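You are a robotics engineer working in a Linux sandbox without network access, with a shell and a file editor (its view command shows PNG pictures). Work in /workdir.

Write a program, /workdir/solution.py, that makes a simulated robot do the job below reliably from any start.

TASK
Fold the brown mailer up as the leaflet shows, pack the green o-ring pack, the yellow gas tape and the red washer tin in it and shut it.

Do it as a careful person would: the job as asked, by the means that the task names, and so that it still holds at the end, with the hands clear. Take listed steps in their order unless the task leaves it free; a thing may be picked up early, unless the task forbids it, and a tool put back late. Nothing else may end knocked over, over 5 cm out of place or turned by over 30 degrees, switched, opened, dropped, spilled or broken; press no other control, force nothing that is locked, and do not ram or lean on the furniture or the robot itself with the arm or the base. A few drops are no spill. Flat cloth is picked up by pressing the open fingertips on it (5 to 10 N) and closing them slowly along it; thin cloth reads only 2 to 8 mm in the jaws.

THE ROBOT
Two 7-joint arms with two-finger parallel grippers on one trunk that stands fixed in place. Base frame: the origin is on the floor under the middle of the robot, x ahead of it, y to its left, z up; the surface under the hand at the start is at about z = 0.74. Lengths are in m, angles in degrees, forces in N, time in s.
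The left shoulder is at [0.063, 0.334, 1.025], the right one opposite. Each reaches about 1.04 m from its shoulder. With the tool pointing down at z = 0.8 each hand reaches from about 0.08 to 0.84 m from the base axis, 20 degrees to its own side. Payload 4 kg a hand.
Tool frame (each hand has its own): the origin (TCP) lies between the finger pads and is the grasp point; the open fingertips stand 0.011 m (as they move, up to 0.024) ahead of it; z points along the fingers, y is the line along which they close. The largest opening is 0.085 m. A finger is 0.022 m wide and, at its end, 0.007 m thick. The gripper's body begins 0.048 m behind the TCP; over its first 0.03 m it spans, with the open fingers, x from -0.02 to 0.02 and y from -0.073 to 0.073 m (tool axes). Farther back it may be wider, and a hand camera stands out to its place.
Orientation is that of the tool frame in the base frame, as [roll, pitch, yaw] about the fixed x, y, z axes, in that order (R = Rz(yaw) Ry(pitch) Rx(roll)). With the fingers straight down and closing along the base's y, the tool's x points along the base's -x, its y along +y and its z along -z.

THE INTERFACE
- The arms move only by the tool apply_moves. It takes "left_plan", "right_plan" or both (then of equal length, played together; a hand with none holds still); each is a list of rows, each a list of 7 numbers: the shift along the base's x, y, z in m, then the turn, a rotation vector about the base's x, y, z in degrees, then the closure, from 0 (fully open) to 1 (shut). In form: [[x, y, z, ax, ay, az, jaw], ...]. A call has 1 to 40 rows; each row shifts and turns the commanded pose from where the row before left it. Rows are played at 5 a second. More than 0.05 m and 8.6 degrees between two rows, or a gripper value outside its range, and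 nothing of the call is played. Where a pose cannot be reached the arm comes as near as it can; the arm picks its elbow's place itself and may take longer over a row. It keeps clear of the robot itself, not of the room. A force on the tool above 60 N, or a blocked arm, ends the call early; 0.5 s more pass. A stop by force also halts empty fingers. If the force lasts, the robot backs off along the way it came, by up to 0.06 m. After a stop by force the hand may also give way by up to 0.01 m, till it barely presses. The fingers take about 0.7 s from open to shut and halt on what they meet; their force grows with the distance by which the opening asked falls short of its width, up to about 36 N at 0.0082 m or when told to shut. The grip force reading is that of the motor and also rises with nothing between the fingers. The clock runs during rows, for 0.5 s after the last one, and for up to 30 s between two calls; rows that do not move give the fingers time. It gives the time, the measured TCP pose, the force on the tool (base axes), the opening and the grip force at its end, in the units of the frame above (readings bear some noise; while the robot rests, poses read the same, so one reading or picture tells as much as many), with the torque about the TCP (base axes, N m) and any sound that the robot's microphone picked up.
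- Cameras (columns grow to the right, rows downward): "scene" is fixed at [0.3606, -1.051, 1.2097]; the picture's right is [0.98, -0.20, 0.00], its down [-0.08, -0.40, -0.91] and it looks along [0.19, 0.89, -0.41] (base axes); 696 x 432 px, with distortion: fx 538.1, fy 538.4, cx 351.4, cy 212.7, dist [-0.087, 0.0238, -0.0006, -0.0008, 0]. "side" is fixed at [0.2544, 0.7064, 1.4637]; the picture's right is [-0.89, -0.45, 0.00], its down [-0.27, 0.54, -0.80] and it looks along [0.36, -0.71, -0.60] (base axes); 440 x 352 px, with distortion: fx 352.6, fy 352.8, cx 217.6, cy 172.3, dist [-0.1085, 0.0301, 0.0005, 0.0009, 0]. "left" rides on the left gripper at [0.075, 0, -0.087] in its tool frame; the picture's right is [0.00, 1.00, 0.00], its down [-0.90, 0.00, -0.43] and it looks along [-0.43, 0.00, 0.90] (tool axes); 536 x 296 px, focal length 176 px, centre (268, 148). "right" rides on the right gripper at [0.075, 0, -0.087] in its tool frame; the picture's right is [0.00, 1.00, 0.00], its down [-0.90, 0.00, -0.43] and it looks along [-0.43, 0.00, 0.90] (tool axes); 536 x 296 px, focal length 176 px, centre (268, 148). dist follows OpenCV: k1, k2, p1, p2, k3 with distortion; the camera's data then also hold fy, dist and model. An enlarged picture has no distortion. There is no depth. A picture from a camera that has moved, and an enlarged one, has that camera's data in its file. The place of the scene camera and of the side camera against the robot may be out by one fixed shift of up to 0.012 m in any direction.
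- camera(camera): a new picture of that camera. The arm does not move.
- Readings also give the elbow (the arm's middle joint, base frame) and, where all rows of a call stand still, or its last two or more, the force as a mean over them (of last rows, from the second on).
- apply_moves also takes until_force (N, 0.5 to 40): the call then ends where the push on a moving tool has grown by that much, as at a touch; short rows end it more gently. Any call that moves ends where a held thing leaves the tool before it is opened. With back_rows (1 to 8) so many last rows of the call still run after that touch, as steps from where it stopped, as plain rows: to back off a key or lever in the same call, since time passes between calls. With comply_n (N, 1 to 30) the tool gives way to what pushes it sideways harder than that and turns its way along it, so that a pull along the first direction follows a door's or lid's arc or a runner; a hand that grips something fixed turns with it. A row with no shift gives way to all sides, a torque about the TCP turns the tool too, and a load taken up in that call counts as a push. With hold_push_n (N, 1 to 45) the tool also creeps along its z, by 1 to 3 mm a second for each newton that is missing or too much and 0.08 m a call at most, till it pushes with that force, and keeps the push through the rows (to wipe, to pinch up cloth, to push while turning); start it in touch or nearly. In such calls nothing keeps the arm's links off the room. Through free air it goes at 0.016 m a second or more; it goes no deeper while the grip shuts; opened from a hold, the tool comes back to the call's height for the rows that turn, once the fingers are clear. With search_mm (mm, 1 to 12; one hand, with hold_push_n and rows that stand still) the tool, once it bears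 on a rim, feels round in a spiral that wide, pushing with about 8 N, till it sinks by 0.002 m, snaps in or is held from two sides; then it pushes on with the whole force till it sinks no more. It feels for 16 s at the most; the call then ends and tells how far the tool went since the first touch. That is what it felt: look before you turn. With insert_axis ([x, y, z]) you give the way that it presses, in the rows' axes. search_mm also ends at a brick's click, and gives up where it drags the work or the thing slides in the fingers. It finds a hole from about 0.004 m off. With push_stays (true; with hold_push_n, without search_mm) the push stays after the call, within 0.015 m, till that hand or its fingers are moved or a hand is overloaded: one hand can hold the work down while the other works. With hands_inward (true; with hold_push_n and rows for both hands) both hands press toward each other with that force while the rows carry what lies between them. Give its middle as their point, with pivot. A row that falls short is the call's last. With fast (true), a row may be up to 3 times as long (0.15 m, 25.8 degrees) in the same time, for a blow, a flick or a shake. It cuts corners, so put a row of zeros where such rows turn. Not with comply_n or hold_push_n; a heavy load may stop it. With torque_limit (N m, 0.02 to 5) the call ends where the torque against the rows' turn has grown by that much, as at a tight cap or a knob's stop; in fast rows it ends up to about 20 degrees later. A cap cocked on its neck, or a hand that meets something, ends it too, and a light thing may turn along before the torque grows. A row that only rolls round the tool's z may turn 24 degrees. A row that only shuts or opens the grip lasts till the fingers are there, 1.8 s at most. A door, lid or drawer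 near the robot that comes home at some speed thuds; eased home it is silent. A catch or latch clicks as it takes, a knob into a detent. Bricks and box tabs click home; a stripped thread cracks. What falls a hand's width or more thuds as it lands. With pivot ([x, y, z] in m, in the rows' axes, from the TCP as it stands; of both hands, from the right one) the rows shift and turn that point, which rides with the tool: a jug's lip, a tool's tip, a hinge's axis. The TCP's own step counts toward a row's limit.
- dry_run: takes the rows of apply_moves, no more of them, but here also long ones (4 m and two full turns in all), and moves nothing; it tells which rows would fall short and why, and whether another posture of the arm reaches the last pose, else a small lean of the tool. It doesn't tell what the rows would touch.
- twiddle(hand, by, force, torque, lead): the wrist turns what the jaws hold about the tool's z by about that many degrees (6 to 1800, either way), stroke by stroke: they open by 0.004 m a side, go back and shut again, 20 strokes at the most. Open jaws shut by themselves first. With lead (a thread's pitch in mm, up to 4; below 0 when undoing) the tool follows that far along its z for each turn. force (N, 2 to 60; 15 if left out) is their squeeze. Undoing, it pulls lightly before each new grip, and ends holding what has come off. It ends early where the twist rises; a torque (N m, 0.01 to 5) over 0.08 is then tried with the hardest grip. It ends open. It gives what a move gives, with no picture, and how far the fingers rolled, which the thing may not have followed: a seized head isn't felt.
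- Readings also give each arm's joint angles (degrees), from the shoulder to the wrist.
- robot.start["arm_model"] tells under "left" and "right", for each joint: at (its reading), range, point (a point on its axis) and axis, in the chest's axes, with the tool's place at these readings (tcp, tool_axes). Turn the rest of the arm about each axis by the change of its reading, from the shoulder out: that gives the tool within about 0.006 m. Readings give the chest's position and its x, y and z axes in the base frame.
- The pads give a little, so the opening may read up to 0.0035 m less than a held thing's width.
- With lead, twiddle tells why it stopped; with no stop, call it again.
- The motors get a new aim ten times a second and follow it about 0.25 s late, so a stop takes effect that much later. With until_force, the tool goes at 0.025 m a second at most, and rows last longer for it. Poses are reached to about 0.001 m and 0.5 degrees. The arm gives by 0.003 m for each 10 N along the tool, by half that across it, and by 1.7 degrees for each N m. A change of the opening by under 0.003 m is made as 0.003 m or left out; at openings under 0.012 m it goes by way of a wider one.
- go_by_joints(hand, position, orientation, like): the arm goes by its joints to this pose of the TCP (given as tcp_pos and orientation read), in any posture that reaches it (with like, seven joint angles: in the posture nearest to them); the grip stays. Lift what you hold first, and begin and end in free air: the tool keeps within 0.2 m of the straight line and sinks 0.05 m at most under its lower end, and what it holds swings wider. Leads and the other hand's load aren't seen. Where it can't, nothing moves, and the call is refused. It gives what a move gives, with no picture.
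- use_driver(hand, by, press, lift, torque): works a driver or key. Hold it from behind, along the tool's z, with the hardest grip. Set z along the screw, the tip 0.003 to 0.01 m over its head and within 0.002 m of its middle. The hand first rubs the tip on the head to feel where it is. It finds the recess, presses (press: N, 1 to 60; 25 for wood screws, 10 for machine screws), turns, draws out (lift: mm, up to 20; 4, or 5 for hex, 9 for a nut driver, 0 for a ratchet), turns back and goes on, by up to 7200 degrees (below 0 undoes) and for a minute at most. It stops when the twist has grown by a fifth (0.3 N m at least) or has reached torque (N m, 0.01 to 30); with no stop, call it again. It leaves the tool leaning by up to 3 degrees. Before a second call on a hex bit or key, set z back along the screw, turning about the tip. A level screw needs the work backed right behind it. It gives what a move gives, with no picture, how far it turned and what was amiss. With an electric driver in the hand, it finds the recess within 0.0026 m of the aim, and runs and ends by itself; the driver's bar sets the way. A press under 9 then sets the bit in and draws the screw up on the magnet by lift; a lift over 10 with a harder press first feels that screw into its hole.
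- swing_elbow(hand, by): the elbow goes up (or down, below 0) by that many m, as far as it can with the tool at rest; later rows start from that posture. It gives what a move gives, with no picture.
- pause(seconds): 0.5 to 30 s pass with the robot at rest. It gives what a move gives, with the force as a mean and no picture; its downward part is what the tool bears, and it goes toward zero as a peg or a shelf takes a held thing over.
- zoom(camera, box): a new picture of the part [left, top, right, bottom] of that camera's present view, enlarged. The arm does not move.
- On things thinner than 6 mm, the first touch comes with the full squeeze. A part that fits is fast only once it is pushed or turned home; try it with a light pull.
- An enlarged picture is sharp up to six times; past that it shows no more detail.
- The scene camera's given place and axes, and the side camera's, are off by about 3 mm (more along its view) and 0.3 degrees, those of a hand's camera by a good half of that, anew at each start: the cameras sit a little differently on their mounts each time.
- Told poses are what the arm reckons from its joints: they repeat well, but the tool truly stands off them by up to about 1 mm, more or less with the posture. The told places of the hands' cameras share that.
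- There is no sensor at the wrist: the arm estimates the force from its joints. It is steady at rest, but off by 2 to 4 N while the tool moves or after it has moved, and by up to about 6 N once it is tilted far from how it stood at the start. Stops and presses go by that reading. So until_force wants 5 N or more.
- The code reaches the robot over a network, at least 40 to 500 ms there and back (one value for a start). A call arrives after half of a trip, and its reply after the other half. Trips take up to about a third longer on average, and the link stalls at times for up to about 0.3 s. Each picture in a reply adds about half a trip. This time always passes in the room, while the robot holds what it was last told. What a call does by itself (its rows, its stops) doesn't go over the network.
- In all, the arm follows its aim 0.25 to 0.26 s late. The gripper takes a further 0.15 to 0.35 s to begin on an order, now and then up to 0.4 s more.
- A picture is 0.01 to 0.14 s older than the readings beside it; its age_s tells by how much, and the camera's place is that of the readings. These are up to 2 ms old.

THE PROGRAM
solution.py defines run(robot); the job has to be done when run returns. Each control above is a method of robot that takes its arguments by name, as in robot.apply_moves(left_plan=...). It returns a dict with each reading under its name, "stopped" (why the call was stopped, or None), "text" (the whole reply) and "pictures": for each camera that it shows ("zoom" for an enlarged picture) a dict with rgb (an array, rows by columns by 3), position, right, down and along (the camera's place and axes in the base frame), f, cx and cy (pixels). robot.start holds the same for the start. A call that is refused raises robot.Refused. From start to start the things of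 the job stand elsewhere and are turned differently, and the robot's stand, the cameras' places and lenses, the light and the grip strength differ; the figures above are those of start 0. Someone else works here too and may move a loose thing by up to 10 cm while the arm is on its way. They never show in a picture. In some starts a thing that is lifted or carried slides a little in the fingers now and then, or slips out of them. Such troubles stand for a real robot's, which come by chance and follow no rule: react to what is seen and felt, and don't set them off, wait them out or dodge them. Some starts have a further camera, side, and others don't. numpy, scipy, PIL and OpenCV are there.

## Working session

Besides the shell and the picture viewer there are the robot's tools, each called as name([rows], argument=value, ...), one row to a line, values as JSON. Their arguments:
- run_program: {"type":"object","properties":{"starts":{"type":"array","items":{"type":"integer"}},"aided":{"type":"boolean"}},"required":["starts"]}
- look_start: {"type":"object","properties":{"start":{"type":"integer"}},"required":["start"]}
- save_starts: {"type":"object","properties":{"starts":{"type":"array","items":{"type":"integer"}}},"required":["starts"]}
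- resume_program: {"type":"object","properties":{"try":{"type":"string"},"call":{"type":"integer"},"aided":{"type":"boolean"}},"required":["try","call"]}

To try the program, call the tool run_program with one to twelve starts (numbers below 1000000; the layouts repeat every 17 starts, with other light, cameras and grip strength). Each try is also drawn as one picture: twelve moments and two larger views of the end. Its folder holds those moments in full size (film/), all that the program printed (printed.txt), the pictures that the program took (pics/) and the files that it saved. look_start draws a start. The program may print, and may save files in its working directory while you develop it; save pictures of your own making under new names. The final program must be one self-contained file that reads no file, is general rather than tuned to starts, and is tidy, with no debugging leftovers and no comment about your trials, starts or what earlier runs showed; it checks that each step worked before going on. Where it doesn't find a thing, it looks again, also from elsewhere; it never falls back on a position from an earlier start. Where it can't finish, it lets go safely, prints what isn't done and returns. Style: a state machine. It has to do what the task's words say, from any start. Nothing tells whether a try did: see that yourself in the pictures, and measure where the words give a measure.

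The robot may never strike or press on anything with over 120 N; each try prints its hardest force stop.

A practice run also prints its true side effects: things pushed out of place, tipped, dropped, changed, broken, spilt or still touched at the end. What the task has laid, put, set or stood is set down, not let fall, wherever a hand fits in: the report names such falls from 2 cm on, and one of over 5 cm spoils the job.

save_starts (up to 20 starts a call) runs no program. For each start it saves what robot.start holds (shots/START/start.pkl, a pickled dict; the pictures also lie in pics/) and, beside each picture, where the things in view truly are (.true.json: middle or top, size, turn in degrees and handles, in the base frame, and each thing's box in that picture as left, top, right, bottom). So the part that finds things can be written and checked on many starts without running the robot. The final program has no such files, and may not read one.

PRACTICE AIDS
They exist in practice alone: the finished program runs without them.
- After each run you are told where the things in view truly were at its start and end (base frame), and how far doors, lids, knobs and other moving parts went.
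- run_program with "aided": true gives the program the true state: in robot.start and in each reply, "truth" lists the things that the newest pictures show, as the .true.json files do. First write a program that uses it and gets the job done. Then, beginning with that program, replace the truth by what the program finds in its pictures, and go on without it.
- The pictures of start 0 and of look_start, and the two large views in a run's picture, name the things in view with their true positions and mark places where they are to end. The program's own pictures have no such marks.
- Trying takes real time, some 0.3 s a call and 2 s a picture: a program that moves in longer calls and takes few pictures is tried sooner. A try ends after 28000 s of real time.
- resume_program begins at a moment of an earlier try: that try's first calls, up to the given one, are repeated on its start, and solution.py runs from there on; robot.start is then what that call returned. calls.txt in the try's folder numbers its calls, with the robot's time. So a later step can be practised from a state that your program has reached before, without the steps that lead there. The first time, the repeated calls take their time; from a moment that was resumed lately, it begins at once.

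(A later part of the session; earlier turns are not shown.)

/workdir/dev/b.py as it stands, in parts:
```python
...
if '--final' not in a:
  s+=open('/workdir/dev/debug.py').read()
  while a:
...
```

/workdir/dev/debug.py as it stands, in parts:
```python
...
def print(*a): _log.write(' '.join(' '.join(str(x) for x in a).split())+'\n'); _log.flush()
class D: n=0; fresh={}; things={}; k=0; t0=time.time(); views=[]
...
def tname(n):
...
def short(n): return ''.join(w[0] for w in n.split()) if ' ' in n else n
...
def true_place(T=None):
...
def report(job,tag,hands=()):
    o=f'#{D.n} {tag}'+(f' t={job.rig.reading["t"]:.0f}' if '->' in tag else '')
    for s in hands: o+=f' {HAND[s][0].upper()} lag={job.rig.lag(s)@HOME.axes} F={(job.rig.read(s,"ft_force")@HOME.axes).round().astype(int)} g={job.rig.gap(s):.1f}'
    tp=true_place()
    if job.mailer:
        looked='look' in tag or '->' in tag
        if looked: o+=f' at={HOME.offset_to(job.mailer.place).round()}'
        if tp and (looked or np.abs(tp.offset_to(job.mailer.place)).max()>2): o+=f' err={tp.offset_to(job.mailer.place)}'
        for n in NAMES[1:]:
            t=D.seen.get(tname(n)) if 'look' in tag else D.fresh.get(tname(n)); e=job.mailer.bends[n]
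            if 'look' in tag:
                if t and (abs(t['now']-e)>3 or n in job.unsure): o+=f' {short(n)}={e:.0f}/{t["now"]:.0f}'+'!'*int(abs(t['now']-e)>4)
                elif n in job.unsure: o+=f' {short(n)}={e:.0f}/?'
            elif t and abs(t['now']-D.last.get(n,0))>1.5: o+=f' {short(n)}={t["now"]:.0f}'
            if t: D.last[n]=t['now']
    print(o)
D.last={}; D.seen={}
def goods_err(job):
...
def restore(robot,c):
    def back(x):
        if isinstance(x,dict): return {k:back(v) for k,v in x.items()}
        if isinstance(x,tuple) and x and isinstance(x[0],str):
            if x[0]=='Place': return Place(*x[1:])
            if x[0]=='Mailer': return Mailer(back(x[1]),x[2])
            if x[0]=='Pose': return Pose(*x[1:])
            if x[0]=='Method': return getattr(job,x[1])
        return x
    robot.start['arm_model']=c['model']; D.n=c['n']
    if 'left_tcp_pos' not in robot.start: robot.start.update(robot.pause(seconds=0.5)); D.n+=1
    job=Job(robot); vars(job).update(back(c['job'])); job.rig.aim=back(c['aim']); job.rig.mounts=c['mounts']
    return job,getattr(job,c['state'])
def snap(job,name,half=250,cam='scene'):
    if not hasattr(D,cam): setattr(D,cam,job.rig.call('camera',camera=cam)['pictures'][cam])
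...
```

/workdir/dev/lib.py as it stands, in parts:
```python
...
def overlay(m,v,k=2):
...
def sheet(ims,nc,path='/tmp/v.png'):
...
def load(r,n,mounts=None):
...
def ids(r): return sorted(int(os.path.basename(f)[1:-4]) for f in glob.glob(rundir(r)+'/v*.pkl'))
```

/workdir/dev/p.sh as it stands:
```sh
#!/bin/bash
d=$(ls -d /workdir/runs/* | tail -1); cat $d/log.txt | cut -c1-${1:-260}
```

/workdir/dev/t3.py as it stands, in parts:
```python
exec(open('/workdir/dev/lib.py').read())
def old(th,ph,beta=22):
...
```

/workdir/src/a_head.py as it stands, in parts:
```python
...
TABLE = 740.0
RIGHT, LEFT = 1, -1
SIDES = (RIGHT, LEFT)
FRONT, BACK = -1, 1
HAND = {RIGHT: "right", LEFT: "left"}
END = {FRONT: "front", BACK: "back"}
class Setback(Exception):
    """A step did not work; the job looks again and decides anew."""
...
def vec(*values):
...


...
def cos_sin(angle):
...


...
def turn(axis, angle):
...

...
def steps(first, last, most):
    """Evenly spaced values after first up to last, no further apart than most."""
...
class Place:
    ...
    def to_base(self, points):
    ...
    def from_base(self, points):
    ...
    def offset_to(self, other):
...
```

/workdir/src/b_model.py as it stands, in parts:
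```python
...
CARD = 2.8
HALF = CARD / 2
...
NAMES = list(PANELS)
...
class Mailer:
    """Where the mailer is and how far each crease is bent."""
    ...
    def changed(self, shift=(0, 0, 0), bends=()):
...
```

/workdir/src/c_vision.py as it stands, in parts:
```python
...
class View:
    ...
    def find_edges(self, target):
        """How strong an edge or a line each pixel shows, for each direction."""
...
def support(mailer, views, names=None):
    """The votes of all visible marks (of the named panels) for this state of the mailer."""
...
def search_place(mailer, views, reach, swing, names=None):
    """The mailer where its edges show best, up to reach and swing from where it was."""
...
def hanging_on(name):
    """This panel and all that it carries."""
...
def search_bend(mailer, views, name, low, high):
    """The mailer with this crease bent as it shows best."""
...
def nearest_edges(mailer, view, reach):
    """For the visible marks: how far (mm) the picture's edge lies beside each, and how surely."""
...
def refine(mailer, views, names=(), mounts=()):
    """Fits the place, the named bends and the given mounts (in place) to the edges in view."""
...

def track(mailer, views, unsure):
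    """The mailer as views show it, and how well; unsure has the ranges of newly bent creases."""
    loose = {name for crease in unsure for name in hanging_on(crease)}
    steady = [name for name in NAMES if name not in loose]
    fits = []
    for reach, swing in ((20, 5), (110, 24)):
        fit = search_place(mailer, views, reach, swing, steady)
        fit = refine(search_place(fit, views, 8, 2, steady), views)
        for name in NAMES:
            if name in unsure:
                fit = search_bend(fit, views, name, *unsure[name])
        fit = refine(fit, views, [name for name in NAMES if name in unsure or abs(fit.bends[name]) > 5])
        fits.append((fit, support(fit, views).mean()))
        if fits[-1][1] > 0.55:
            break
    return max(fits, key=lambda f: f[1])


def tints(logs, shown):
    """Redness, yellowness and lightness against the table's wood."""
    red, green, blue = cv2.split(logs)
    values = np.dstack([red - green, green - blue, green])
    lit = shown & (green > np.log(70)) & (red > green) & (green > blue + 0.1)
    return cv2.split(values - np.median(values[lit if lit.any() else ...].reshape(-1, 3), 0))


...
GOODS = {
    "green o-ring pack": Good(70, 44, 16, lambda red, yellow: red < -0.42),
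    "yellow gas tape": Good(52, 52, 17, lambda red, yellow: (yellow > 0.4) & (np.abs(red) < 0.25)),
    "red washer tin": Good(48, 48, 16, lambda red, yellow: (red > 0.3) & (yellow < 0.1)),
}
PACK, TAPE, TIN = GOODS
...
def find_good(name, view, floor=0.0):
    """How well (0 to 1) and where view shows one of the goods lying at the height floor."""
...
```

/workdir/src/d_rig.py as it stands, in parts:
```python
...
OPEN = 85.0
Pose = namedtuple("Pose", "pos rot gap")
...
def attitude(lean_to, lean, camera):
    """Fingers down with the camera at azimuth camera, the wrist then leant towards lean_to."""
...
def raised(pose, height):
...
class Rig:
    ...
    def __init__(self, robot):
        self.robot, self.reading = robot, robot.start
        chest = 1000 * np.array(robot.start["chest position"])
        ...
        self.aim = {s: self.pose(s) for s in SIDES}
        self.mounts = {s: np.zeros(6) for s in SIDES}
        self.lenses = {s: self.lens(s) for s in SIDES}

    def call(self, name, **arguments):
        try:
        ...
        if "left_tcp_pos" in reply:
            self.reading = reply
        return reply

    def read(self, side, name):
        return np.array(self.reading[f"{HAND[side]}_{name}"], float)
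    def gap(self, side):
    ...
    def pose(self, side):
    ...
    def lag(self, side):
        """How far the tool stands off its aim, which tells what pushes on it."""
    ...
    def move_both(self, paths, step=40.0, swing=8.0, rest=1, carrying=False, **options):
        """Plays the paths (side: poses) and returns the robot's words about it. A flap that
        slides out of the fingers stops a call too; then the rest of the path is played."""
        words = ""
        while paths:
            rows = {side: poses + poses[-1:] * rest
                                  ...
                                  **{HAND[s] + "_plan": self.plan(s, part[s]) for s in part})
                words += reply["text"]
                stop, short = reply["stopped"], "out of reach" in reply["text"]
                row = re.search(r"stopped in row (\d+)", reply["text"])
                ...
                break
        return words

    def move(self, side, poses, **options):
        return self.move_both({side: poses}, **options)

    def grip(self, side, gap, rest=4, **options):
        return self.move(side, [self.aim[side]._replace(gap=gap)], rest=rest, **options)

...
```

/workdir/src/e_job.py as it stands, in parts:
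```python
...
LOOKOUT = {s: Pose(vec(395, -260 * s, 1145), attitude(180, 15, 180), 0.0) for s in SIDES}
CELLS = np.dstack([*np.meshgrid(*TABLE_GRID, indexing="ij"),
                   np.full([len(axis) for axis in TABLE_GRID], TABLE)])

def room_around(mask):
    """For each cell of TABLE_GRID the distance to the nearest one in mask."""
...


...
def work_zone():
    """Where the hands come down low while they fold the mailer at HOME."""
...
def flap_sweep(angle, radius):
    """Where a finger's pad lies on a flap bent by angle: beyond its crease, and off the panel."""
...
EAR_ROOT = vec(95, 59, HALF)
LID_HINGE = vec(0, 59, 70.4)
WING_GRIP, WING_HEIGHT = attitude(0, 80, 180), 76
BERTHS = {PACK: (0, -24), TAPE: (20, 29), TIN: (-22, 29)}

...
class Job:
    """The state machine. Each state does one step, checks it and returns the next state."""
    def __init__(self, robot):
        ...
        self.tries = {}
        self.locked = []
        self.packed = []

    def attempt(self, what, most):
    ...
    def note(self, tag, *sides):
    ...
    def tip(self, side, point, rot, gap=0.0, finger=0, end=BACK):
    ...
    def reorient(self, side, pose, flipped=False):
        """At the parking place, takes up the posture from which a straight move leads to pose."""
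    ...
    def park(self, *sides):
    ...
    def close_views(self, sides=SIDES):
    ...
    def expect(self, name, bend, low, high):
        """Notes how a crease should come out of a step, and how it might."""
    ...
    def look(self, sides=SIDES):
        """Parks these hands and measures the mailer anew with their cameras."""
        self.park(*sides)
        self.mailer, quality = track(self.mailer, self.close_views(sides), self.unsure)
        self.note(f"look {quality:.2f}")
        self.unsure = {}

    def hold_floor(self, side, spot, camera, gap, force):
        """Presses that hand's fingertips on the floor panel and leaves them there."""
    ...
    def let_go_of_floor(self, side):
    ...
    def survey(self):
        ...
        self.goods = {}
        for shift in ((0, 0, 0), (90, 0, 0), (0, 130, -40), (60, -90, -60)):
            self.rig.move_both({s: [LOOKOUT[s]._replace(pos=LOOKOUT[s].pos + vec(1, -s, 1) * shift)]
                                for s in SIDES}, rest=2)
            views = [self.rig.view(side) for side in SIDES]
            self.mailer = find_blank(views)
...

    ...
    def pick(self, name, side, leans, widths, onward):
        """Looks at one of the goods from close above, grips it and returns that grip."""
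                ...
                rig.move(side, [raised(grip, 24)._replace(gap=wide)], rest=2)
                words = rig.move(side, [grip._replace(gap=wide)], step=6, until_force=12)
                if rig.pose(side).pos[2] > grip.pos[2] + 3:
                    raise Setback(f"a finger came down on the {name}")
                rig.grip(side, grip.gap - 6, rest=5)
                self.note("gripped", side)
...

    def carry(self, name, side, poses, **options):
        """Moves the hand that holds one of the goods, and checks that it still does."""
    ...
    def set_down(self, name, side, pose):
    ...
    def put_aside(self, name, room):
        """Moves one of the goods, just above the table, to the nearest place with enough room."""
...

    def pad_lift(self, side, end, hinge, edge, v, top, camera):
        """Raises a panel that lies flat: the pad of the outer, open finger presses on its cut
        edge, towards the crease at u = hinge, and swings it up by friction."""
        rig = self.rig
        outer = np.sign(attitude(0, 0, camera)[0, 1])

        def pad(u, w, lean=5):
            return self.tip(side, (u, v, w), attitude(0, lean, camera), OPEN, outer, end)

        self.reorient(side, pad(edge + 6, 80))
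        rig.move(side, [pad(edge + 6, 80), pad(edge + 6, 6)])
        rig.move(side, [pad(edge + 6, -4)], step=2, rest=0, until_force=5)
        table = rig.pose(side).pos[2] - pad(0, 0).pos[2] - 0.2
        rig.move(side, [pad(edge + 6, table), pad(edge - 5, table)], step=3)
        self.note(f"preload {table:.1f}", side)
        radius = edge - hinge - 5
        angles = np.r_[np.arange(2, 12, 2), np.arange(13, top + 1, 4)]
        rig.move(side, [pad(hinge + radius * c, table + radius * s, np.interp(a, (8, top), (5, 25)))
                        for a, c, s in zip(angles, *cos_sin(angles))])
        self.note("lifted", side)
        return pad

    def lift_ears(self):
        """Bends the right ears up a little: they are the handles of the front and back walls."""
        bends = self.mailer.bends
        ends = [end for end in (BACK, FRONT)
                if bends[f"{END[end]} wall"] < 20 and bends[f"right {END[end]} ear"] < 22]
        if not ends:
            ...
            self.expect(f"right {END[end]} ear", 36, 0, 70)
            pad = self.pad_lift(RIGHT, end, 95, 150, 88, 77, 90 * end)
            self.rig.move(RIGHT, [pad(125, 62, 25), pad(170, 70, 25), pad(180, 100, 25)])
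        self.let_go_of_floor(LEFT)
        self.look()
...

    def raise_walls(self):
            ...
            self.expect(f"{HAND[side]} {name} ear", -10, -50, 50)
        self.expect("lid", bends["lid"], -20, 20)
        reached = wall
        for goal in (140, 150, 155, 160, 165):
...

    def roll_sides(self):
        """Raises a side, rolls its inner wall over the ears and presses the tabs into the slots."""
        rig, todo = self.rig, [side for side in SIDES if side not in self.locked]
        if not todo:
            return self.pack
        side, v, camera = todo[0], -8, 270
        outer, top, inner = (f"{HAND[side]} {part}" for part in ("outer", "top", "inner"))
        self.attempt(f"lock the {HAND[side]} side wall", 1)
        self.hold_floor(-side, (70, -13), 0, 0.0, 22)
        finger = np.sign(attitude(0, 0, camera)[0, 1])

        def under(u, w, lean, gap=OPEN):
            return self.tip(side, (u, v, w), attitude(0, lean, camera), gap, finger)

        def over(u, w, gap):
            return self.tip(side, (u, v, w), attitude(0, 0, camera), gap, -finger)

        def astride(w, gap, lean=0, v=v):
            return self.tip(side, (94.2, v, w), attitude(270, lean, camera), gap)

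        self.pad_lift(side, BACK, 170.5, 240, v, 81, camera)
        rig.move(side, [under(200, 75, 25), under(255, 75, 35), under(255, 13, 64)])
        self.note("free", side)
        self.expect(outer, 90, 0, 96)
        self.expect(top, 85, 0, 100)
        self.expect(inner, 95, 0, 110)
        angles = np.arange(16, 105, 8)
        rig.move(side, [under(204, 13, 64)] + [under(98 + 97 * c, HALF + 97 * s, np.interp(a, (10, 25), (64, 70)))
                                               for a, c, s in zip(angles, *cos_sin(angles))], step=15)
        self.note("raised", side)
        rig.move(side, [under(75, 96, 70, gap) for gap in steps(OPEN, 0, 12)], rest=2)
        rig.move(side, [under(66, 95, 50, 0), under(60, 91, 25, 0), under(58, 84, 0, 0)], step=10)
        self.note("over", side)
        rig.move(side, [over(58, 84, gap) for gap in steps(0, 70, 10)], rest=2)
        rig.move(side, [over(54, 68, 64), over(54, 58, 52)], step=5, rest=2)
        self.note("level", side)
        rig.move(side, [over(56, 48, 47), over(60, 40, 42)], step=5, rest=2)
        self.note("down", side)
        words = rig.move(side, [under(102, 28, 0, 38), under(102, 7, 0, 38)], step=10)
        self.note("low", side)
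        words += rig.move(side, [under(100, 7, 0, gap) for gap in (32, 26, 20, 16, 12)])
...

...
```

View /tmp/v.png

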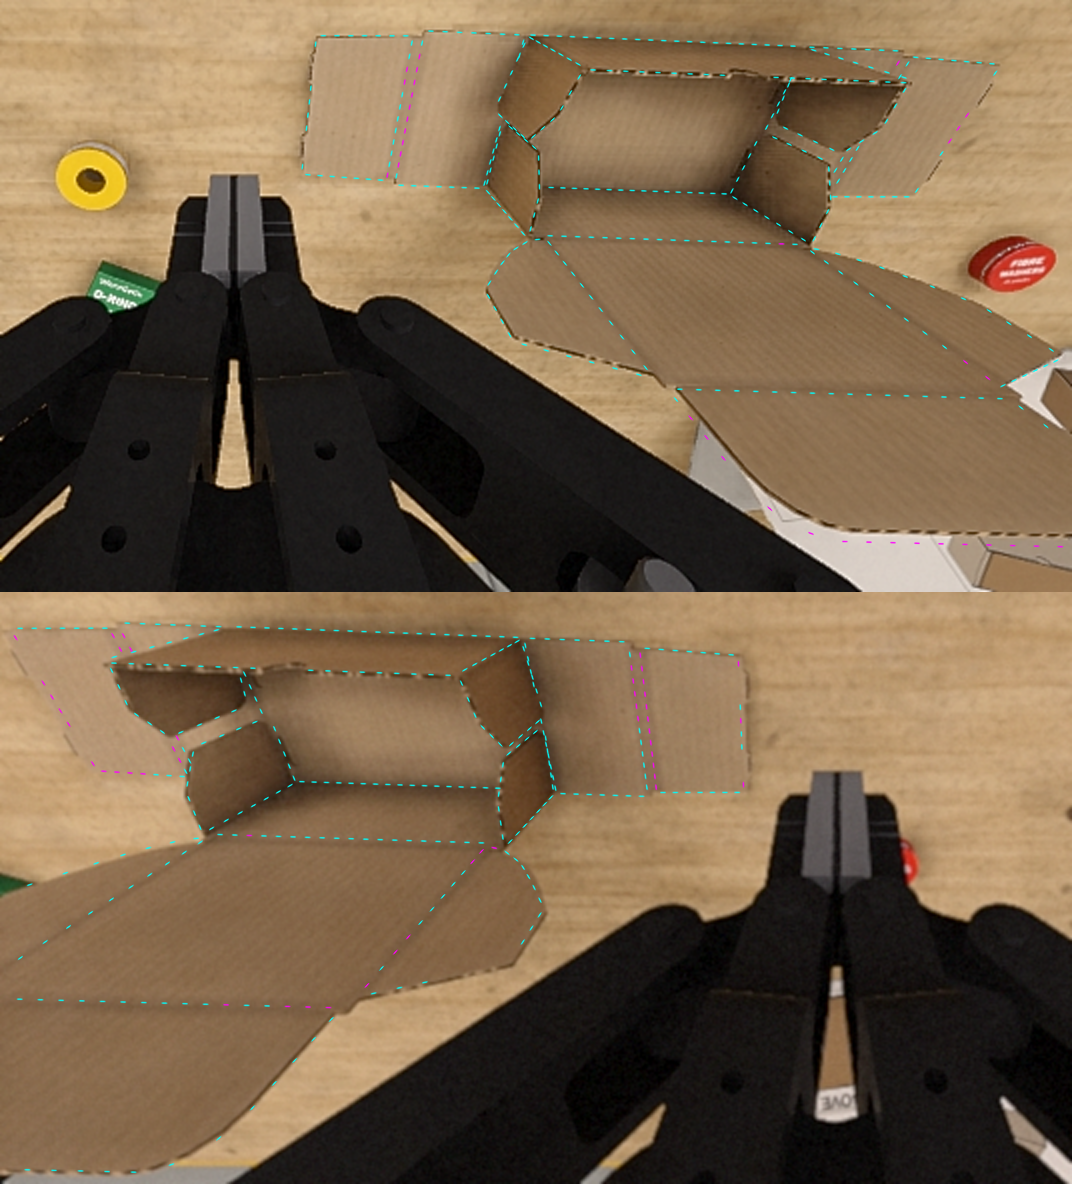

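```bash
cd /workdir; python3 - <<'E'
p='src/c_vision.py'; s=open(p).read()
a=s.index("def track("); b=s.index("def tints(")
s=s[:a]+'''def track(mailer, views, unsure, fixed):
    """The mailer as views show it, and how well. unsure has the ranges of newly bent creases;
    the fixed ones cannot move any more."""
    loose = {name for crease in unsure for name in hanging_on(crease)}
    steady = [name for name in NAMES if name not in loose]
    free = [name for name in NAMES if name in unsure or (mailer.bends[name] and name not in fixed)]
    fits = []
    for reach, swing in ((20, 5), (110, 24)):
        fit = search_place(mailer, views, reach, swing, steady)
        fit = refine(search_place(fit, views, 8, 2, steady), views)
        for name in free:
            if name in unsure:
                fit = search_bend(fit, views, name, *unsure[name])
        fit = refine(fit, views, free)
        fits.append((fit, support(fit, views).mean()))
        if fits[-1][1] > 0.6:
            break
    return max(fits, key=lambda f: f[1])


'''+s[b:]
open(p,'w').write(s)

p='src/d_rig.py'; s=open(p).read()
s=s.replace('''        self.mounts = {s: np.zeros(6) for s in SIDES}
''','''        self.mounts = {s: np.zeros(6) for s in SIDES}
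        self.clicks = 0
''')
s=s.replace('''            self.reading = reply
        return reply
''','''            self.reading = reply
        self.clicks += "".join(re.findall(r"heard: .*", reply["text"])).count("click")
        return reply
''')
s=s.replace('''        """Plays the paths (side: poses) and returns the robot's words about it. A flap that
        slides out of the fingers stops a call too; then the rest of the path is played."""
        words = ""
''','''        """Plays the paths (side: poses). A flap that slides out of the fingers stops a call
        as a lost load does; unless the hand is carrying, the rest of the path is then played."""
''')
s=s.replace('''                words += reply["text"]
''','')
s=s.replace('''                break
        return words
''','''                break
''')
s=s.replace("        return self.move_both({side: poses}, **options)","        self.move_both({side: poses}, **options)")
s=s.replace("        return self.move(side, [self.aim[side]._replace(gap=gap)], rest=rest, **options)","        self.move(side, [self.aim[side]._replace(gap=gap)], rest=rest, **options)")
open(p,'w').write(s)

p='src/e_job.py'; s=open(p).read()
s=s.replace("words = rig.move(side, [grip._replace","rig.move(side, [grip._replace")
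s=s.replace('''        self.locked = []
        self.packed = []
''','''        self.fixed = []
        self.packed = []
        self.holding = None
''')
s=s.replace('''        self.mailer, quality = track(self.mailer, self.close_views(sides), self.unsure)
        self.note(f"look {quality:.2f}")
        self.unsure = {}
''','''        mailer, quality = track(self.mailer, self.close_views(sides), self.unsure, self.fixed)
        if quality < 0.5:
            self.rig.move_both({s: [LOOKOUT[s]] for s in sides}, rest=2)
            mailer, quality = track(self.mailer, self.close_views(sides), self.unsure, self.fixed)
        if quality < 0.45:
            raise Setback("the mailer is not to be seen")
        self.mailer = mailer
        self.note(f"look {quality:.2f}")
        self.unsure = {}
''')
# pad lift
a=s.index("    def pad_lift("); b=s.index("    def lift_ears(")
s=s[:a]+'''    def pad_lift(self, side, end, hinge, edge, v, top, camera):
        """Bends a panel that lies flat up by top: the pad of the outer, open finger presses on
        its cut edge, towards the crease at u = hinge, and takes it along by friction."""
        rig = self.rig
        outer = np.sign(attitude(0, 0, camera)[0, 1])

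        def pad(u, w, lean=5):
            return self.tip(side, (u, v, w), attitude(0, lean, camera), OPEN, outer, end)

        def swung(angle, radius):
            c, s = cos_sin(angle)
            return pad(hinge + radius * c, table + radius * s, np.interp(angle, (8, top), (5, 25)))

        self.reorient(side, pad(edge + 6, 80))
        rig.move(side, [pad(edge + 6, 80), pad(edge + 6, 6)])
        rig.move(side, [pad(edge + 6, -4)], step=2, rest=0, until_force=5)
        table = rig.pose(side).pos[2] - pad(0, 0).pos[2] - 0.2
        rig.move(side, [pad(edge + 6, table), pad(edge - 5, table)], step=3)
        self.note(f"preload {table:.1f}", side)
        radius = edge - hinge - 5
        hinge += side * (rig.lag(side) @ self.mailer.place.axes)[0] - 5
        rig.move(side, [swung(angle, radius) for angle in (0, 2, 4, 6, 8, 10, *steps(10, top, 4))])
        self.note("lifted", side)
        rig.move(side, [swung(top, radius + 15), swung(top - 25, radius + 40)], step=15)
        rig.move(side, [raised(rig.aim[side], 40)], rest=0)

'''+s[b:]
s=s.replace('''            pad = self.pad_lift(RIGHT, end, 95, 150, 88, 77, 90 * end)
            self.rig.move(RIGHT, [pad(125, 62, 25), pad(170, 70, 25), pad(180, 100, 25)])
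''','''            self.pad_lift(RIGHT, end, 95, 150, 88, 77, 90 * end)
''')
s=s.replace('''        self.expect("lid", bends["lid"], -20, 20)
''','''        if end == FRONT:
            self.expect("back wall", 84, 60, 104)
''')
a=s.index("    def roll_sides(")
s=s[:a]+'''    def roll_sides(self):
        """Raises a side, rolls its inner wall over the ears and presses its tabs into the slots."""
        todo = [side for side in SIDES if f"{HAND[side]} inner" not in self.fixed]
        if not todo:
            return self.pack
        side = todo[0]
        outer, top, inner = (f"{HAND[side]} {part}" for part in ("outer", "top", "inner"))
        self.attempt(f"lock the {HAND[side]} side wall", 4)
        self.hold_floor(-side, (70, -13), 0, 0.0, 22)
        while self.mailer.bends[outer] < 9:
            self.attempt(f"lift the {HAND[side]} side off the table", 4)
            self.expect(outer, 17, 0, 40)
            self.expect(inner, 3, 0, 30)
            self.pad_lift(side, BACK, 98, 240, -8, 40, 270)
            self.look([side])
        rolled = self.mailer.bends[inner] > 45
        self.expect(outer, 51, 0, 96)
        self.mailer.bends.update({top: 33, inner: 77})
        clicks = self.rig.clicks
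        self.roll_over(side, rolled)
        self.press_tabs(side, clicks + 2)
        if self.rig.clicks > clicks:
            parts = [outer, top, inner] + [f"{HAND[side]} {end} ear" for end in END.values()]
            self.mailer.bends.update(dict.fromkeys(parts, 90.0))
        self.let_go_of_floor(-side)
        self.look()
        if self.rig.clicks > clicks and self.mailer.bends[outer] > 78:
            self.mailer.bends.update(dict.fromkeys(parts, 90.0))
            self.fixed += parts
        return self.roll_sides

    def roll_over(self, side, rolled):
        """Brings a lifted side upright and its inner wall down, till the fingers are astride."""
        rig, finger = self.rig, np.sign(attitude(0, 0, 270)[0, 1])

        def under(u, w, lean, gap=OPEN):
            return self.tip(side, (u, -8, w), attitude(0, lean, 270), gap, finger)

        def over(u, w, gap):
            return self.tip(side, (u, -8, w), attitude(0, 0, 270), gap, -finger)

        self.reorient(side, under(255, 75, 35))
        if rolled:
            rig.move(side, [under(255, 75, 35), under(200, 35, 62), under(165, 35, 62)])
            rig.move(side, [under(120, 48, 60), under(101, 50, 55), under(101, 50, 20, 60),
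                            under(101, 48, 0, 47)], step=8, swing=5, rest=2)
        else:
            angles = np.arange(16, 105, 8)
            rig.move(side, [under(255, 75, 35), under(255, 11, 64)], rest=0)
            rig.move(side, [under(204, 12, 64)] + [under(98 + 95 * c, HALF + 95 * s, min(60 + angle / 2.5, 70))
                                                   for angle, c, s in zip(angles, *cos_sin(angles))], step=15)
            self.note("raised", side)
            rig.move(side, [under(75, 94, 70, gap) for gap in steps(OPEN, 0, 12)], rest=2)
            rig.move(side, [under(66, 93, 50, 0), under(60, 90, 25, 0), under(58, 84, 0, 0)], step=10)
            self.note("over", side)
            rig.move(side, [over(58, 84, gap) for gap in steps(0, 70, 10)], rest=2)
            rig.move(side, [over(54, 68, 64), over(54, 58, 52), over(56, 48, 47)], step=5, rest=2)
        self.note("level", side)
        rig.move(side, [over(60, 40, 42), under(102, 28, 0, 38)], step=5)
        self.note("down", side)

    def press_tabs(self, side, clicks):
        """Leans the hand so that its palm bears on the rolled wall, and squeezes that till it clicks."""
        rig = self.rig

        def astride(w, gap, u=94.2):
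            return self.tip(side, (u, 10, w), attitude(270, 26, 270), gap)

        rig.move(side, [astride(18, gap, 102 - gap / 2) for gap in (38, 32, 26, 20)] + [astride(18, 15)],
                 step=10, swing=5, rest=3)
        self.note("low", side)
        for w in (5, 2, 0, -2):
            rig.move(side, [astride(w, 15)], step=4, rest=2)
            self.note(f"palm {w}", side)
            rig.grip(side, 0, rest=5)
            self.note("shut", side)
            rig.grip(side, 15, rest=6)
            self.note("eased", side)
            if rig.clicks >= clicks:
                break
        rig.grip(side, 28)
        rig.move(side, [astride(30, 28)], step=10, rest=0)
        rig.move(side, [astride(150, 28)])

    # ---- packing

    def find_goods(self, names):
        """Looks for these goods on the table and in the mailer, from further places if need be."""
        self.park(*SIDES)
        missing = list(names)
        for shift in LOOKOUT_SHIFTS:
            self.rig.move_both({s: [lookout(s, shift)] for s in SIDES}, rest=2)
            views = [self.rig.view(side) for side in SIDES]
            for name in list(missing):
                match, place = max((find_good(name, view) for view in views), key=lambda f: f[0])
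                if match > 0.65:
                    self.goods[name] = place
                    missing.remove(name)
            if not missing:
                return
        raise Setback(f"the {missing[0]} is not to be seen")

    def berth(self, name, grip, height=0.0):
        """The pose in which grip sets one of the goods down at its place in the mailer."""
        place = self.mailer.place
        heading = np.degrees(np.arctan2(grip.rot[1, 0], grip.rot[0, 0]))
        spot = place.to_base((*BERTHS[name], grip.pos[2] - TABLE + CARD + height))
        spin = turn(Z, place.yaw - 90 - heading)
        return Pose(spot + spin @ (grip.pos - self.goods[name].origin) * (1, 1, 0), spin @ grip.rot, grip.gap)

    def pack(self):
        """Carries the next of the goods, low over the table, to the mailer and sets it down in it."""
        rig, todo = self.rig, [name for name in GOODS if name not in self.packed]
        if not todo:
            return self.shut_lid
        name = todo[0]
        self.attempt(f"pack the {name}", 5)
        self.find_goods(todo[:1])
        side = RIGHT if self.mailer.place.from_base(self.goods[name].origin)[0] > 0 else LEFT

        def onward(grip):
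            berth = self.berth(name, grip)
            u, v, _ = self.mailer.place.from_base(berth.pos)
            beside = [berth._replace(pos=berth.pos + self.mailer.place.axes @ (side * out - u, -30 - v, height))
                      for out, height in ((280, 28), (190, 28), (175, 100), (side * u, 100))]
            return [raised(grip, 30), *beside, raised(berth, 90), berth]

        grip = self.pick(name, side, [0 if name == PACK else 20], [GOODS[name].length], onward)
        if grip is None:
            self.put_aside(name, room_around(work_zone()))
            return self.pack
        way = onward(grip)
        self.carry(name, side, way[:1], step=10)
        self.carry(name, side, way[1:3], step=25, swing=5)
        self.carry(name, side, way[3:5], step=25, rest=2)
        view = rig.view(side)
        view.find_edges(self.mailer.place.origin)
        match, place = find_good(name, view, 100 + CARD)
        self.note(f"in hand {match:.2f} {place and self.mailer.place.from_base(place.origin)}", side)
        self.carry(name, side, way[5:6], step=25)
        self.set_down(name, side, way[6])
        rig.move(side, [raised(rig.aim[side], 110)])
        match, place = find_good(name, rig.view(side), CARD)
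        self.note(f"in box {match:.2f} {place and self.mailer.place.from_base(place.origin)}", side)
        if name == TAPE:
            def behind(u, w):
                return self.tip(side, (side * u, BERTHS[name][1], w), attitude(270, 20, 270))

            rig.move(side, [behind(-22, 110)], rest=4)
            rig.move(side, [behind(-22, 9), behind(9, 9), behind(0, 9), behind(0, 110)], step=10)
            self.note("pushed", side)
        self.packed.append(name)
        self.look()
        return self.pack

    # ---- the lid

    def on_lid(self, side, opening, point, rot, gap, pad=0):
        """A pose in the frame of the lid that stands open by opening. point is (u, how far off the
        inner face, how far from the hinge) for the inner (pad 1) or outer (-1) finger or between."""
        swing = turn(X, 90 - opening)
        return self.tip(side, LID_HINGE + swing @ (vec(1, -1, 1) * point), swing @ rot, gap,
                        -pad * np.sign(rot[1, 1]))

    def clamp_wing(self, side):
        """Sweeps a wing of the upright lid round with one finger and clamps it flat on the lid."""
        rig = self.rig

        def sweep(angle, gap=OPEN):
            beyond, off = flap_sweep(angle, np.interp(angle, (90, 150), (40, 36)))
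            return self.on_lid(side, 90, (87 + beyond, off, WING_HEIGHT), WING_GRIP, gap, 1)

        first = self.mailer.bends[f"{HAND[side]} wing"] - 35
        outside = self.on_lid(side, 90, (230, -35, WING_HEIGHT + 40), WING_GRIP, OPEN, 1)
        self.reorient(side, outside)
        rig.move(side, [outside, self.on_lid(side, 90, (170, -35, WING_HEIGHT), WING_GRIP, OPEN, 1), sweep(first)])
        rig.move(side, [sweep(angle) for angle in steps(first, 150, 10)])
        self.note("swept", side)
        rig.move(side, [sweep(150, gap) for gap in (75, 65, 55, 47, 41)]
                 + [self.on_lid(side, 90, (55, HALF, WING_HEIGHT), WING_GRIP, gap) for gap in (30, 20, 10, 0)],
                 rest=4)
        self.note("clamped", side)
        if not 5 < rig.gap(side) < 12:
            raise Setback(f"the {HAND[side]} wing is not clamped to the lid")

    def release_wing(self, side, opening):
        """Lets a clamped wing rise against the opening finger, and draws the hand out."""
        angles = (160, 150, 135, 120, 105, 90)
        path = [((87 + 24 * c, 24 * s + HALF, WING_HEIGHT), 24 * s + 4.5) for c, s in zip(*cos_sin(angles))]
        path += [((110, 25, WING_HEIGHT), 30), ((190, 25, WING_HEIGHT + 20), 30)]
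        self.rig.move(side, [self.on_lid(side, opening, point, WING_GRIP, gap, 1) for point, gap in path], step=10)
        self.note("released", side)

    def crease_tuck(self):
        """With the right hand, which holds the lid from above, folds the tuck flat and lets it rise."""
        rig, rot = self.rig, attitude(0, 0, 0)

        def sweep(angle, gap=OPEN):
            beyond, off = flap_sweep(angle, 42)
            return self.on_lid(RIGHT, 90, (25, off, 114 + beyond), rot, gap, 1)

        rig.grip(RIGHT, 30)
        rig.move(RIGHT, [self.on_lid(RIGHT, 90, (25, 0, 190), rot, 30),
                         self.on_lid(RIGHT, 90, (25, -25, 190), rot, OPEN, 1)], rest=2)
        rig.move(RIGHT, [sweep(angle) for angle in range(-20, 151, 10)])
        rig.move(RIGHT, [sweep(150, gap) for gap in (70, 55, 40, 30)]
                 + [self.on_lid(RIGHT, 90, (25, -2, 76), rot, 18, -1)], rest=3)
        self.note("tuck flat", RIGHT)
        rig.move(RIGHT, [sweep(150, gap) for gap in (30, 45, 60)] + [sweep(angle, 60) for angle in range(140, 69, -10)]
                 + [self.on_lid(RIGHT, 90, (85, 30, 200), rot, 60, 1)])

    def shut_lid(self):
        """Creases wings and tuck, and lowers the lid with all three held in till they are inside."""
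        rig = self.rig
        self.attempt("shut the lid", 1)
        opening = 180 - self.mailer.bends["back wall"] - self.mailer.bends["lid"]
        pinch = self.on_lid(RIGHT, opening, (25, 0, 108), attitude(0, 0, 0), 0.0)
        self.reorient(RIGHT, raised(pinch, 100)._replace(gap=60))
        rig.move(RIGHT, [raised(pinch, 100)._replace(gap=60), pinch._replace(gap=60)])
        rig.grip(RIGHT, 0, rest=5)
        rig.move(RIGHT, [self.on_lid(RIGHT, 90, (25, 0, 108), attitude(0, 0, 0), 0.0)], step=5)
        self.note("held", RIGHT)
        self.clamp_wing(LEFT)
        self.crease_tuck()
        self.mailer.bends.update({"left wing": 175.0})
        self.fixed.append("left wing")
        self.expect("tuck", 90, 50, 120)
        self.expect("lid", 1, -10, 10)
        self.look([RIGHT])
        self.clamp_wing(RIGHT)

        rig.move_both({s: [raised(self.on_lid(s, opening, (55, HALF, WING_HEIGHT), WING_GRIP, 0.0), -4)
                           for opening in steps(90, 38, 4)] for s in SIDES}, step=20, swing=5)
        self.note("lowered", *SIDES)
        self.release_wing(RIGHT, 38)

        def astride(opening, gap, along=55, off=-HALF):
            rot = turn(X, -52 if opening >= 22 and gap < 86 else opening - 90) @ attitude(0, 0, 180)
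            return self.on_lid(RIGHT, opening, (15, off, along), rot, gap, -1)

        def flat(opening, off=-HALF):
            return self.on_lid(RIGHT, opening, (15, off, 55), turn(X, opening - 90) @ attitude(0, 0, 180), OPEN, -1)

        above = raised(astride(38, OPEN, 76), 80)
        rig.move(RIGHT, [above._replace(pos=above.pos + self.mailer.place.axes @ (140, 0, 20))])
        rig.move(RIGHT, [above, astride(38, OPEN, 76), astride(38, 70, 76), astride(38, OPEN)])
        rig.move(RIGHT, [astride(38, gap) for gap in (75, 65, 58, 52)], rest=3)
        self.note("tucked", RIGHT)
        self.release_wing(LEFT, 38)
        rig.move(RIGHT, [astride(opening, 52) for opening in (34, 30, 26, 22)], step=5)
        self.note("22", RIGHT)
        rig.move(RIGHT, [astride(22, gap) for gap in (60, 72, OPEN)], rest=2)
        self.note("eased", RIGHT)
        rig.move(RIGHT, [flat(opening) for opening in (18, 14, 10, 5, 0)], step=8)
        rig.move(RIGHT, [flat(0, 6)], step=3, rest=2)
        self.note("pressed", RIGHT)
        rig.move(RIGHT, [flat(0, -110)], step=20)
        self.mailer.bends.update({"left wing": 90.0, "right wing": 90.0, "tuck": 90.0})
        self.fixed += ["right wing", "tuck"]
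        self.expect("lid", 90, 0, 94)
        self.look()
        return None


def run(robot):
    job = Job(robot)
    state = job.survey
    while state:
        state = state()
'''
s=s.replace('''CELLS = np.dstack''','''LOOKOUT_SHIFTS = ((0, 0, 0), (90, 0, 0), (0, 130, -40), (60, -90, -60))
CELLS = np.dstack''',1)
s=s.replace('''def room_around(mask):''','''def lookout(side, shift):
    return LOOKOUT[side]._replace(pos=LOOKOUT[side].pos + vec(1, -side, 1) * shift)


def room_around(mask):''')
s=s.replace('''        for shift in ((0, 0, 0), (90, 0, 0), (0, 130, -40), (60, -90, -60)):
            self.rig.move_both({s: [LOOKOUT[s]._replace(pos=LOOKOUT[s].pos + vec(1, -s, 1) * shift)]
                                for s in SIDES}, rest=2)
''','''        for shift in LOOKOUT_SHIFTS:
            self.rig.move_both({s: [lookout(s, shift)] for s in SIDES}, rest=2)
''')
s=s.replace("LID_HINGE = vec(0, 59, 70.4)","LID_HINGE = vec(0, 60.5, 70.4)")
s=s.replace("BERTHS = {PACK: (0, -24)","BERTHS = {PACK: (0, -23)")
s=s.replace("rig.grip(side, grip.gap - 6, rest=5)","rig.grip(side, grip.gap - 5, rest=5)")
s=s.replace("turn(X, -52 if opening >= 22 and gap < 86 else opening - 90)","turn(X, -52)")
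open(p,'w').write(s)
p='dev/debug.py'; s=open(p).read()
s=s.replace("job.rig.mounts=c['mounts']\n","job.rig.mounts=c['mounts']\n    if hasattr(job,'locked'): job.mailer.bends['lid']=0\n")
s=s.replace("""    print(o)
D.last""","""    if tp and any(k in tag for k in('set down','pushed','in box','in hand','END')): o+=' true:'+' '.join(n[:3]+str(tp.from_base(np.array(D.fresh[n]['centre'])*1000).round()) for n in GOODS if n in D.fresh)
    print(o)
D.last""")
open(p,'w').write(s)
E
python3 dev/b.py --resume 046 221
```

```text
(no output)
```

resume_program(try="046_start1", call=221, aided=true)

```text
start 1: the program ran to its end; ended at 647 s after 48 calls; force stops 0; side effects: mailer is still touched; picture: runs/047_start1/film.png
truly, at the start (base frame, m): brown mailer middle [0.564, -0.061, 0.741], turned -89.0 degrees; green o-ring pack middle [0.703, -0.289, 0.748], turned 65.0 degrees; brown mailer inside top [0.568, -0.061, 0.743], turned -89.0 degrees; yellow gas tape middle [0.573, -0.407, 0.748], turned -91.0 degrees; red washer tin middle [0.624, 0.303, 0.748], turned 99.0 degrees; brown mailer left front ear middle [0.469, 0.058, 0.741], turned to -0.0 degrees (shut 90.0, open 0.0); brown mailer left outer wall middle [0.561, 0.072, 0.741], turned to -0.0 degrees (shut 90.0, open 0.0); brown mailer left wall top middle [0.56, 0.11, 0.741], turned to 0.0 degrees (shut 90.0, open 0.0); brown mailer left inner wall middle [0.559, 0.147, 0.741], turned to 0.0 degrees (shut 90.0, open 0.0); brown mailer front wall middle [0.47, -0.063, 0.741], turned to 0.0 degrees (shut 90.0, open 0.0); brown mailer right inner wall middle [0.568, -0.269, 0.741], turned to 0.0 degrees (shut 90.0, open 0.0); brown mailer right front ear middle [0.474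, -0.184, 0.741], turned to -0.0 degrees (shut 90.0, open 0.0); brown mailer right wall top middle [0.568, -0.232, 0.741], turned to 0.0 degrees (shut 90.0, open 0.0); brown mailer right outer wall middle [0.567, -0.194, 0.741], turned to -0.0 degrees (shut 90.0, open 0.0); brown mailer left back ear middle [0.653, 0.062, 0.741], turned to 0.0 degrees (shut 90.0, open 0.0); brown mailer back wall middle [0.657, -0.059, 0.741], turned to -0.0 degrees (shut 90.0, open 0.0)
truly, at the end (base frame, m): brown mailer middle [0.532, -0.006, 0.741], turned -93.0 degrees; green o-ring pack middle [0.694, -0.388, 0.748], turned 65.0 degrees; brown mailer inside top [0.536, -0.006, 0.743], turned -93.0 degrees; yellow gas tape middle [0.573, -0.407, 0.748], turned -91.0 degrees; red washer tin middle [0.653, 0.34, 0.748], turned 99.0 degrees; brown mailer left front ear middle [0.501, 0.093, 0.777], turned to 86.0 degrees (shut 90.0, open 0.0); brown mailer left back ear middle [0.57, 0.089, 0.775], turned to 86.0 degrees (shut 90.0, open 0.0); brown mailer left outer wall middle [0.539, 0.127, 0.742], turned to 0.0 degrees (shut 90.0, open 0.0); brown mailer front wall middle [0.469, -0.002, 0.776], turned to 84.4 degrees (shut 90.0, open 0.0); brown mailer back wall middle [0.591, -0.009, 0.776], turned to 89.4 degrees (shut 90.0, open 0.0); brown mailer left wall top middle [0.541, 0.165, 0.742], turned to 0.0 degrees (shut 90.0, open 0.0); brown mailer left lid wing middle [0.598, 0.104, 0.868], turned to 0.0 degrees (shut 90.0, open 0.0); brown mailer lid middle [0.592, -0.009, 0.868], turned to -0.4 degrees (shut 90.0, open 0.0); brown mailer left inner wall middle [0.543, 0.202, 0.742], turned to -0.0 degrees (shut 90.0, open 0.0); brown mailer right back ear middle [0.559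, -0.103, 0.775], turned to 87.9 degrees (shut 90.0, open 0.0); brown mailer right front ear middle [0.49, -0.104, 0.777], turned to 77.0 degrees (shut 90.0, open 0.0)
truly, parts that move: brown mailer left front ear turns from 90 (shut) to 0 (open) degrees: -0 at the start, -60 to 163.5 on the way, 86 at the end; brown mailer left outer wall turns from 90 (shut) to 0 (open) degrees: -0 at the start, -0 to 0.1 on the way, 0 at the end; brown mailer left wall top turns from 90 (shut) to 0 (open) degrees: 0 at the start, 0 to 0.1 on the way, 0 at the end; brown mailer left inner wall turns from 90 (shut) to 0 (open) degrees: 0 at the start, 0 to 0 on the way, -0 at the end; brown mailer front wall turns from 90 (shut) to 0 (open) degrees: 0 at the start, 0 to 157.6 on the way, 84.4 at the end; brown mailer right inner wall turns from 90 (shut) to 0 (open) degrees: 0 at the start, -0.3 to 11.9 on the way, 0.2 at the end; brown mailer right front ear turns from 90 (shut) to 0 (open) degrees: -0 at the start, -63.5 to 127.1 on the way, 77 at the end; brown mailer right wall top turns from 90 (shut) to 0 (open) degrees: 0 at the start, -0.6 to 12.7 on the way, -0.1 at the end
```

```bash
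cd /workdir; dev/p.sh 200
```

```text
#227 look 0.83 at=[-0. -8. -3.] err=[-0.4 -3.4 -0. ]
#229 hold L lag=[0. 0. 0.] F=[-4 -5 22] g=0.0 err=[-1.2 -3.4 -0.2] fw=87 rbe=88
#233 preload 0.5 R lag=[2.5 0.8 0. ] F=[ 6 -2 1] g=85.3 err=[-1.2 -3.3 -0.3]
#234 lifted R lag=[0.7 0.5 0.4] F=[ 2 -1 0] g=85.3 err=[-1.2 -3.3 -0.3] ro=28 rt=13 ri=12
#239 look 0.85 at=[ 1. -8. -3.] err=[-0.3 -3.5 -0.2] fw=92/86! rfe=82/77! ro=4/? ri=6/? lfe=92/86!
#243 preload 0.8 R lag=[ 1.2 -0.1 -0.1] F=[ 2 -3 2] g=85.3 err=[-0.3 -3.4 -0.2] ro=5 rt=-1 ri=-0
#244 lifted R lag=[ 1. -0.2 -0.3] F=[2 0 0] g=84.8 err=[-0.3 -3.2 -0.1] ro=34 rt=8 ri=7
#249 look 0.85 at=[ 1. -9. -3.] err=[-0.2 -3.6 -0. ] fw=92/85! rfe=81/77! ro=7/? ri=5/? lfe=91/86! lbe=90/86
#253 preload 0.8 R lag=[0.7 0.7 0.1] F=[ 2 -3 0] g=85.3 err=[-0.4 -3.5 -0. ] ro=5 rt=-0 ri=0
#254 lifted R lag=[0.7 0.5 0.3] F=[ 2 -1 -1] g=85.3 err=[-0.4 -3.5 -0. ] ro=34 rt=8 ri=7
#259 look 0.84 at=[ 1. -9. -3.] err=[-0.1 -3.3 0. ] fw=92/85! rfe=82/77! ro=8/? ri=6/? lfe=92/86!
#263 preload 0.6 R lag=[ 1.1 0.7 -0.1] F=[ 3 -3 -1] g=85.3 err=[-0.4 -3.1 -0. ] ro=5 rt=-0 ri=-0
#264 lifted R lag=[1.2 0.3 0.4] F=[ 1 -3 -1] g=85.3 err=[-0.8 -3.3 -0. ] ro=34 rt=7 ri=6
#269 look 0.84 at=[ 1. -9. -3.] err=[-0.9 -2.9 -0.1] fw=91/84! rfe=81/77! ro=9/? ri=5/? lfe=90/86
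Traceback (most recent call last): File "solution.py", line 1629, in run state=job.step(state) if hasattr(job,'step') else state() ~~~~~^^ File "solution.py", line 1272, in roll_sides self.attempt(f"l
```

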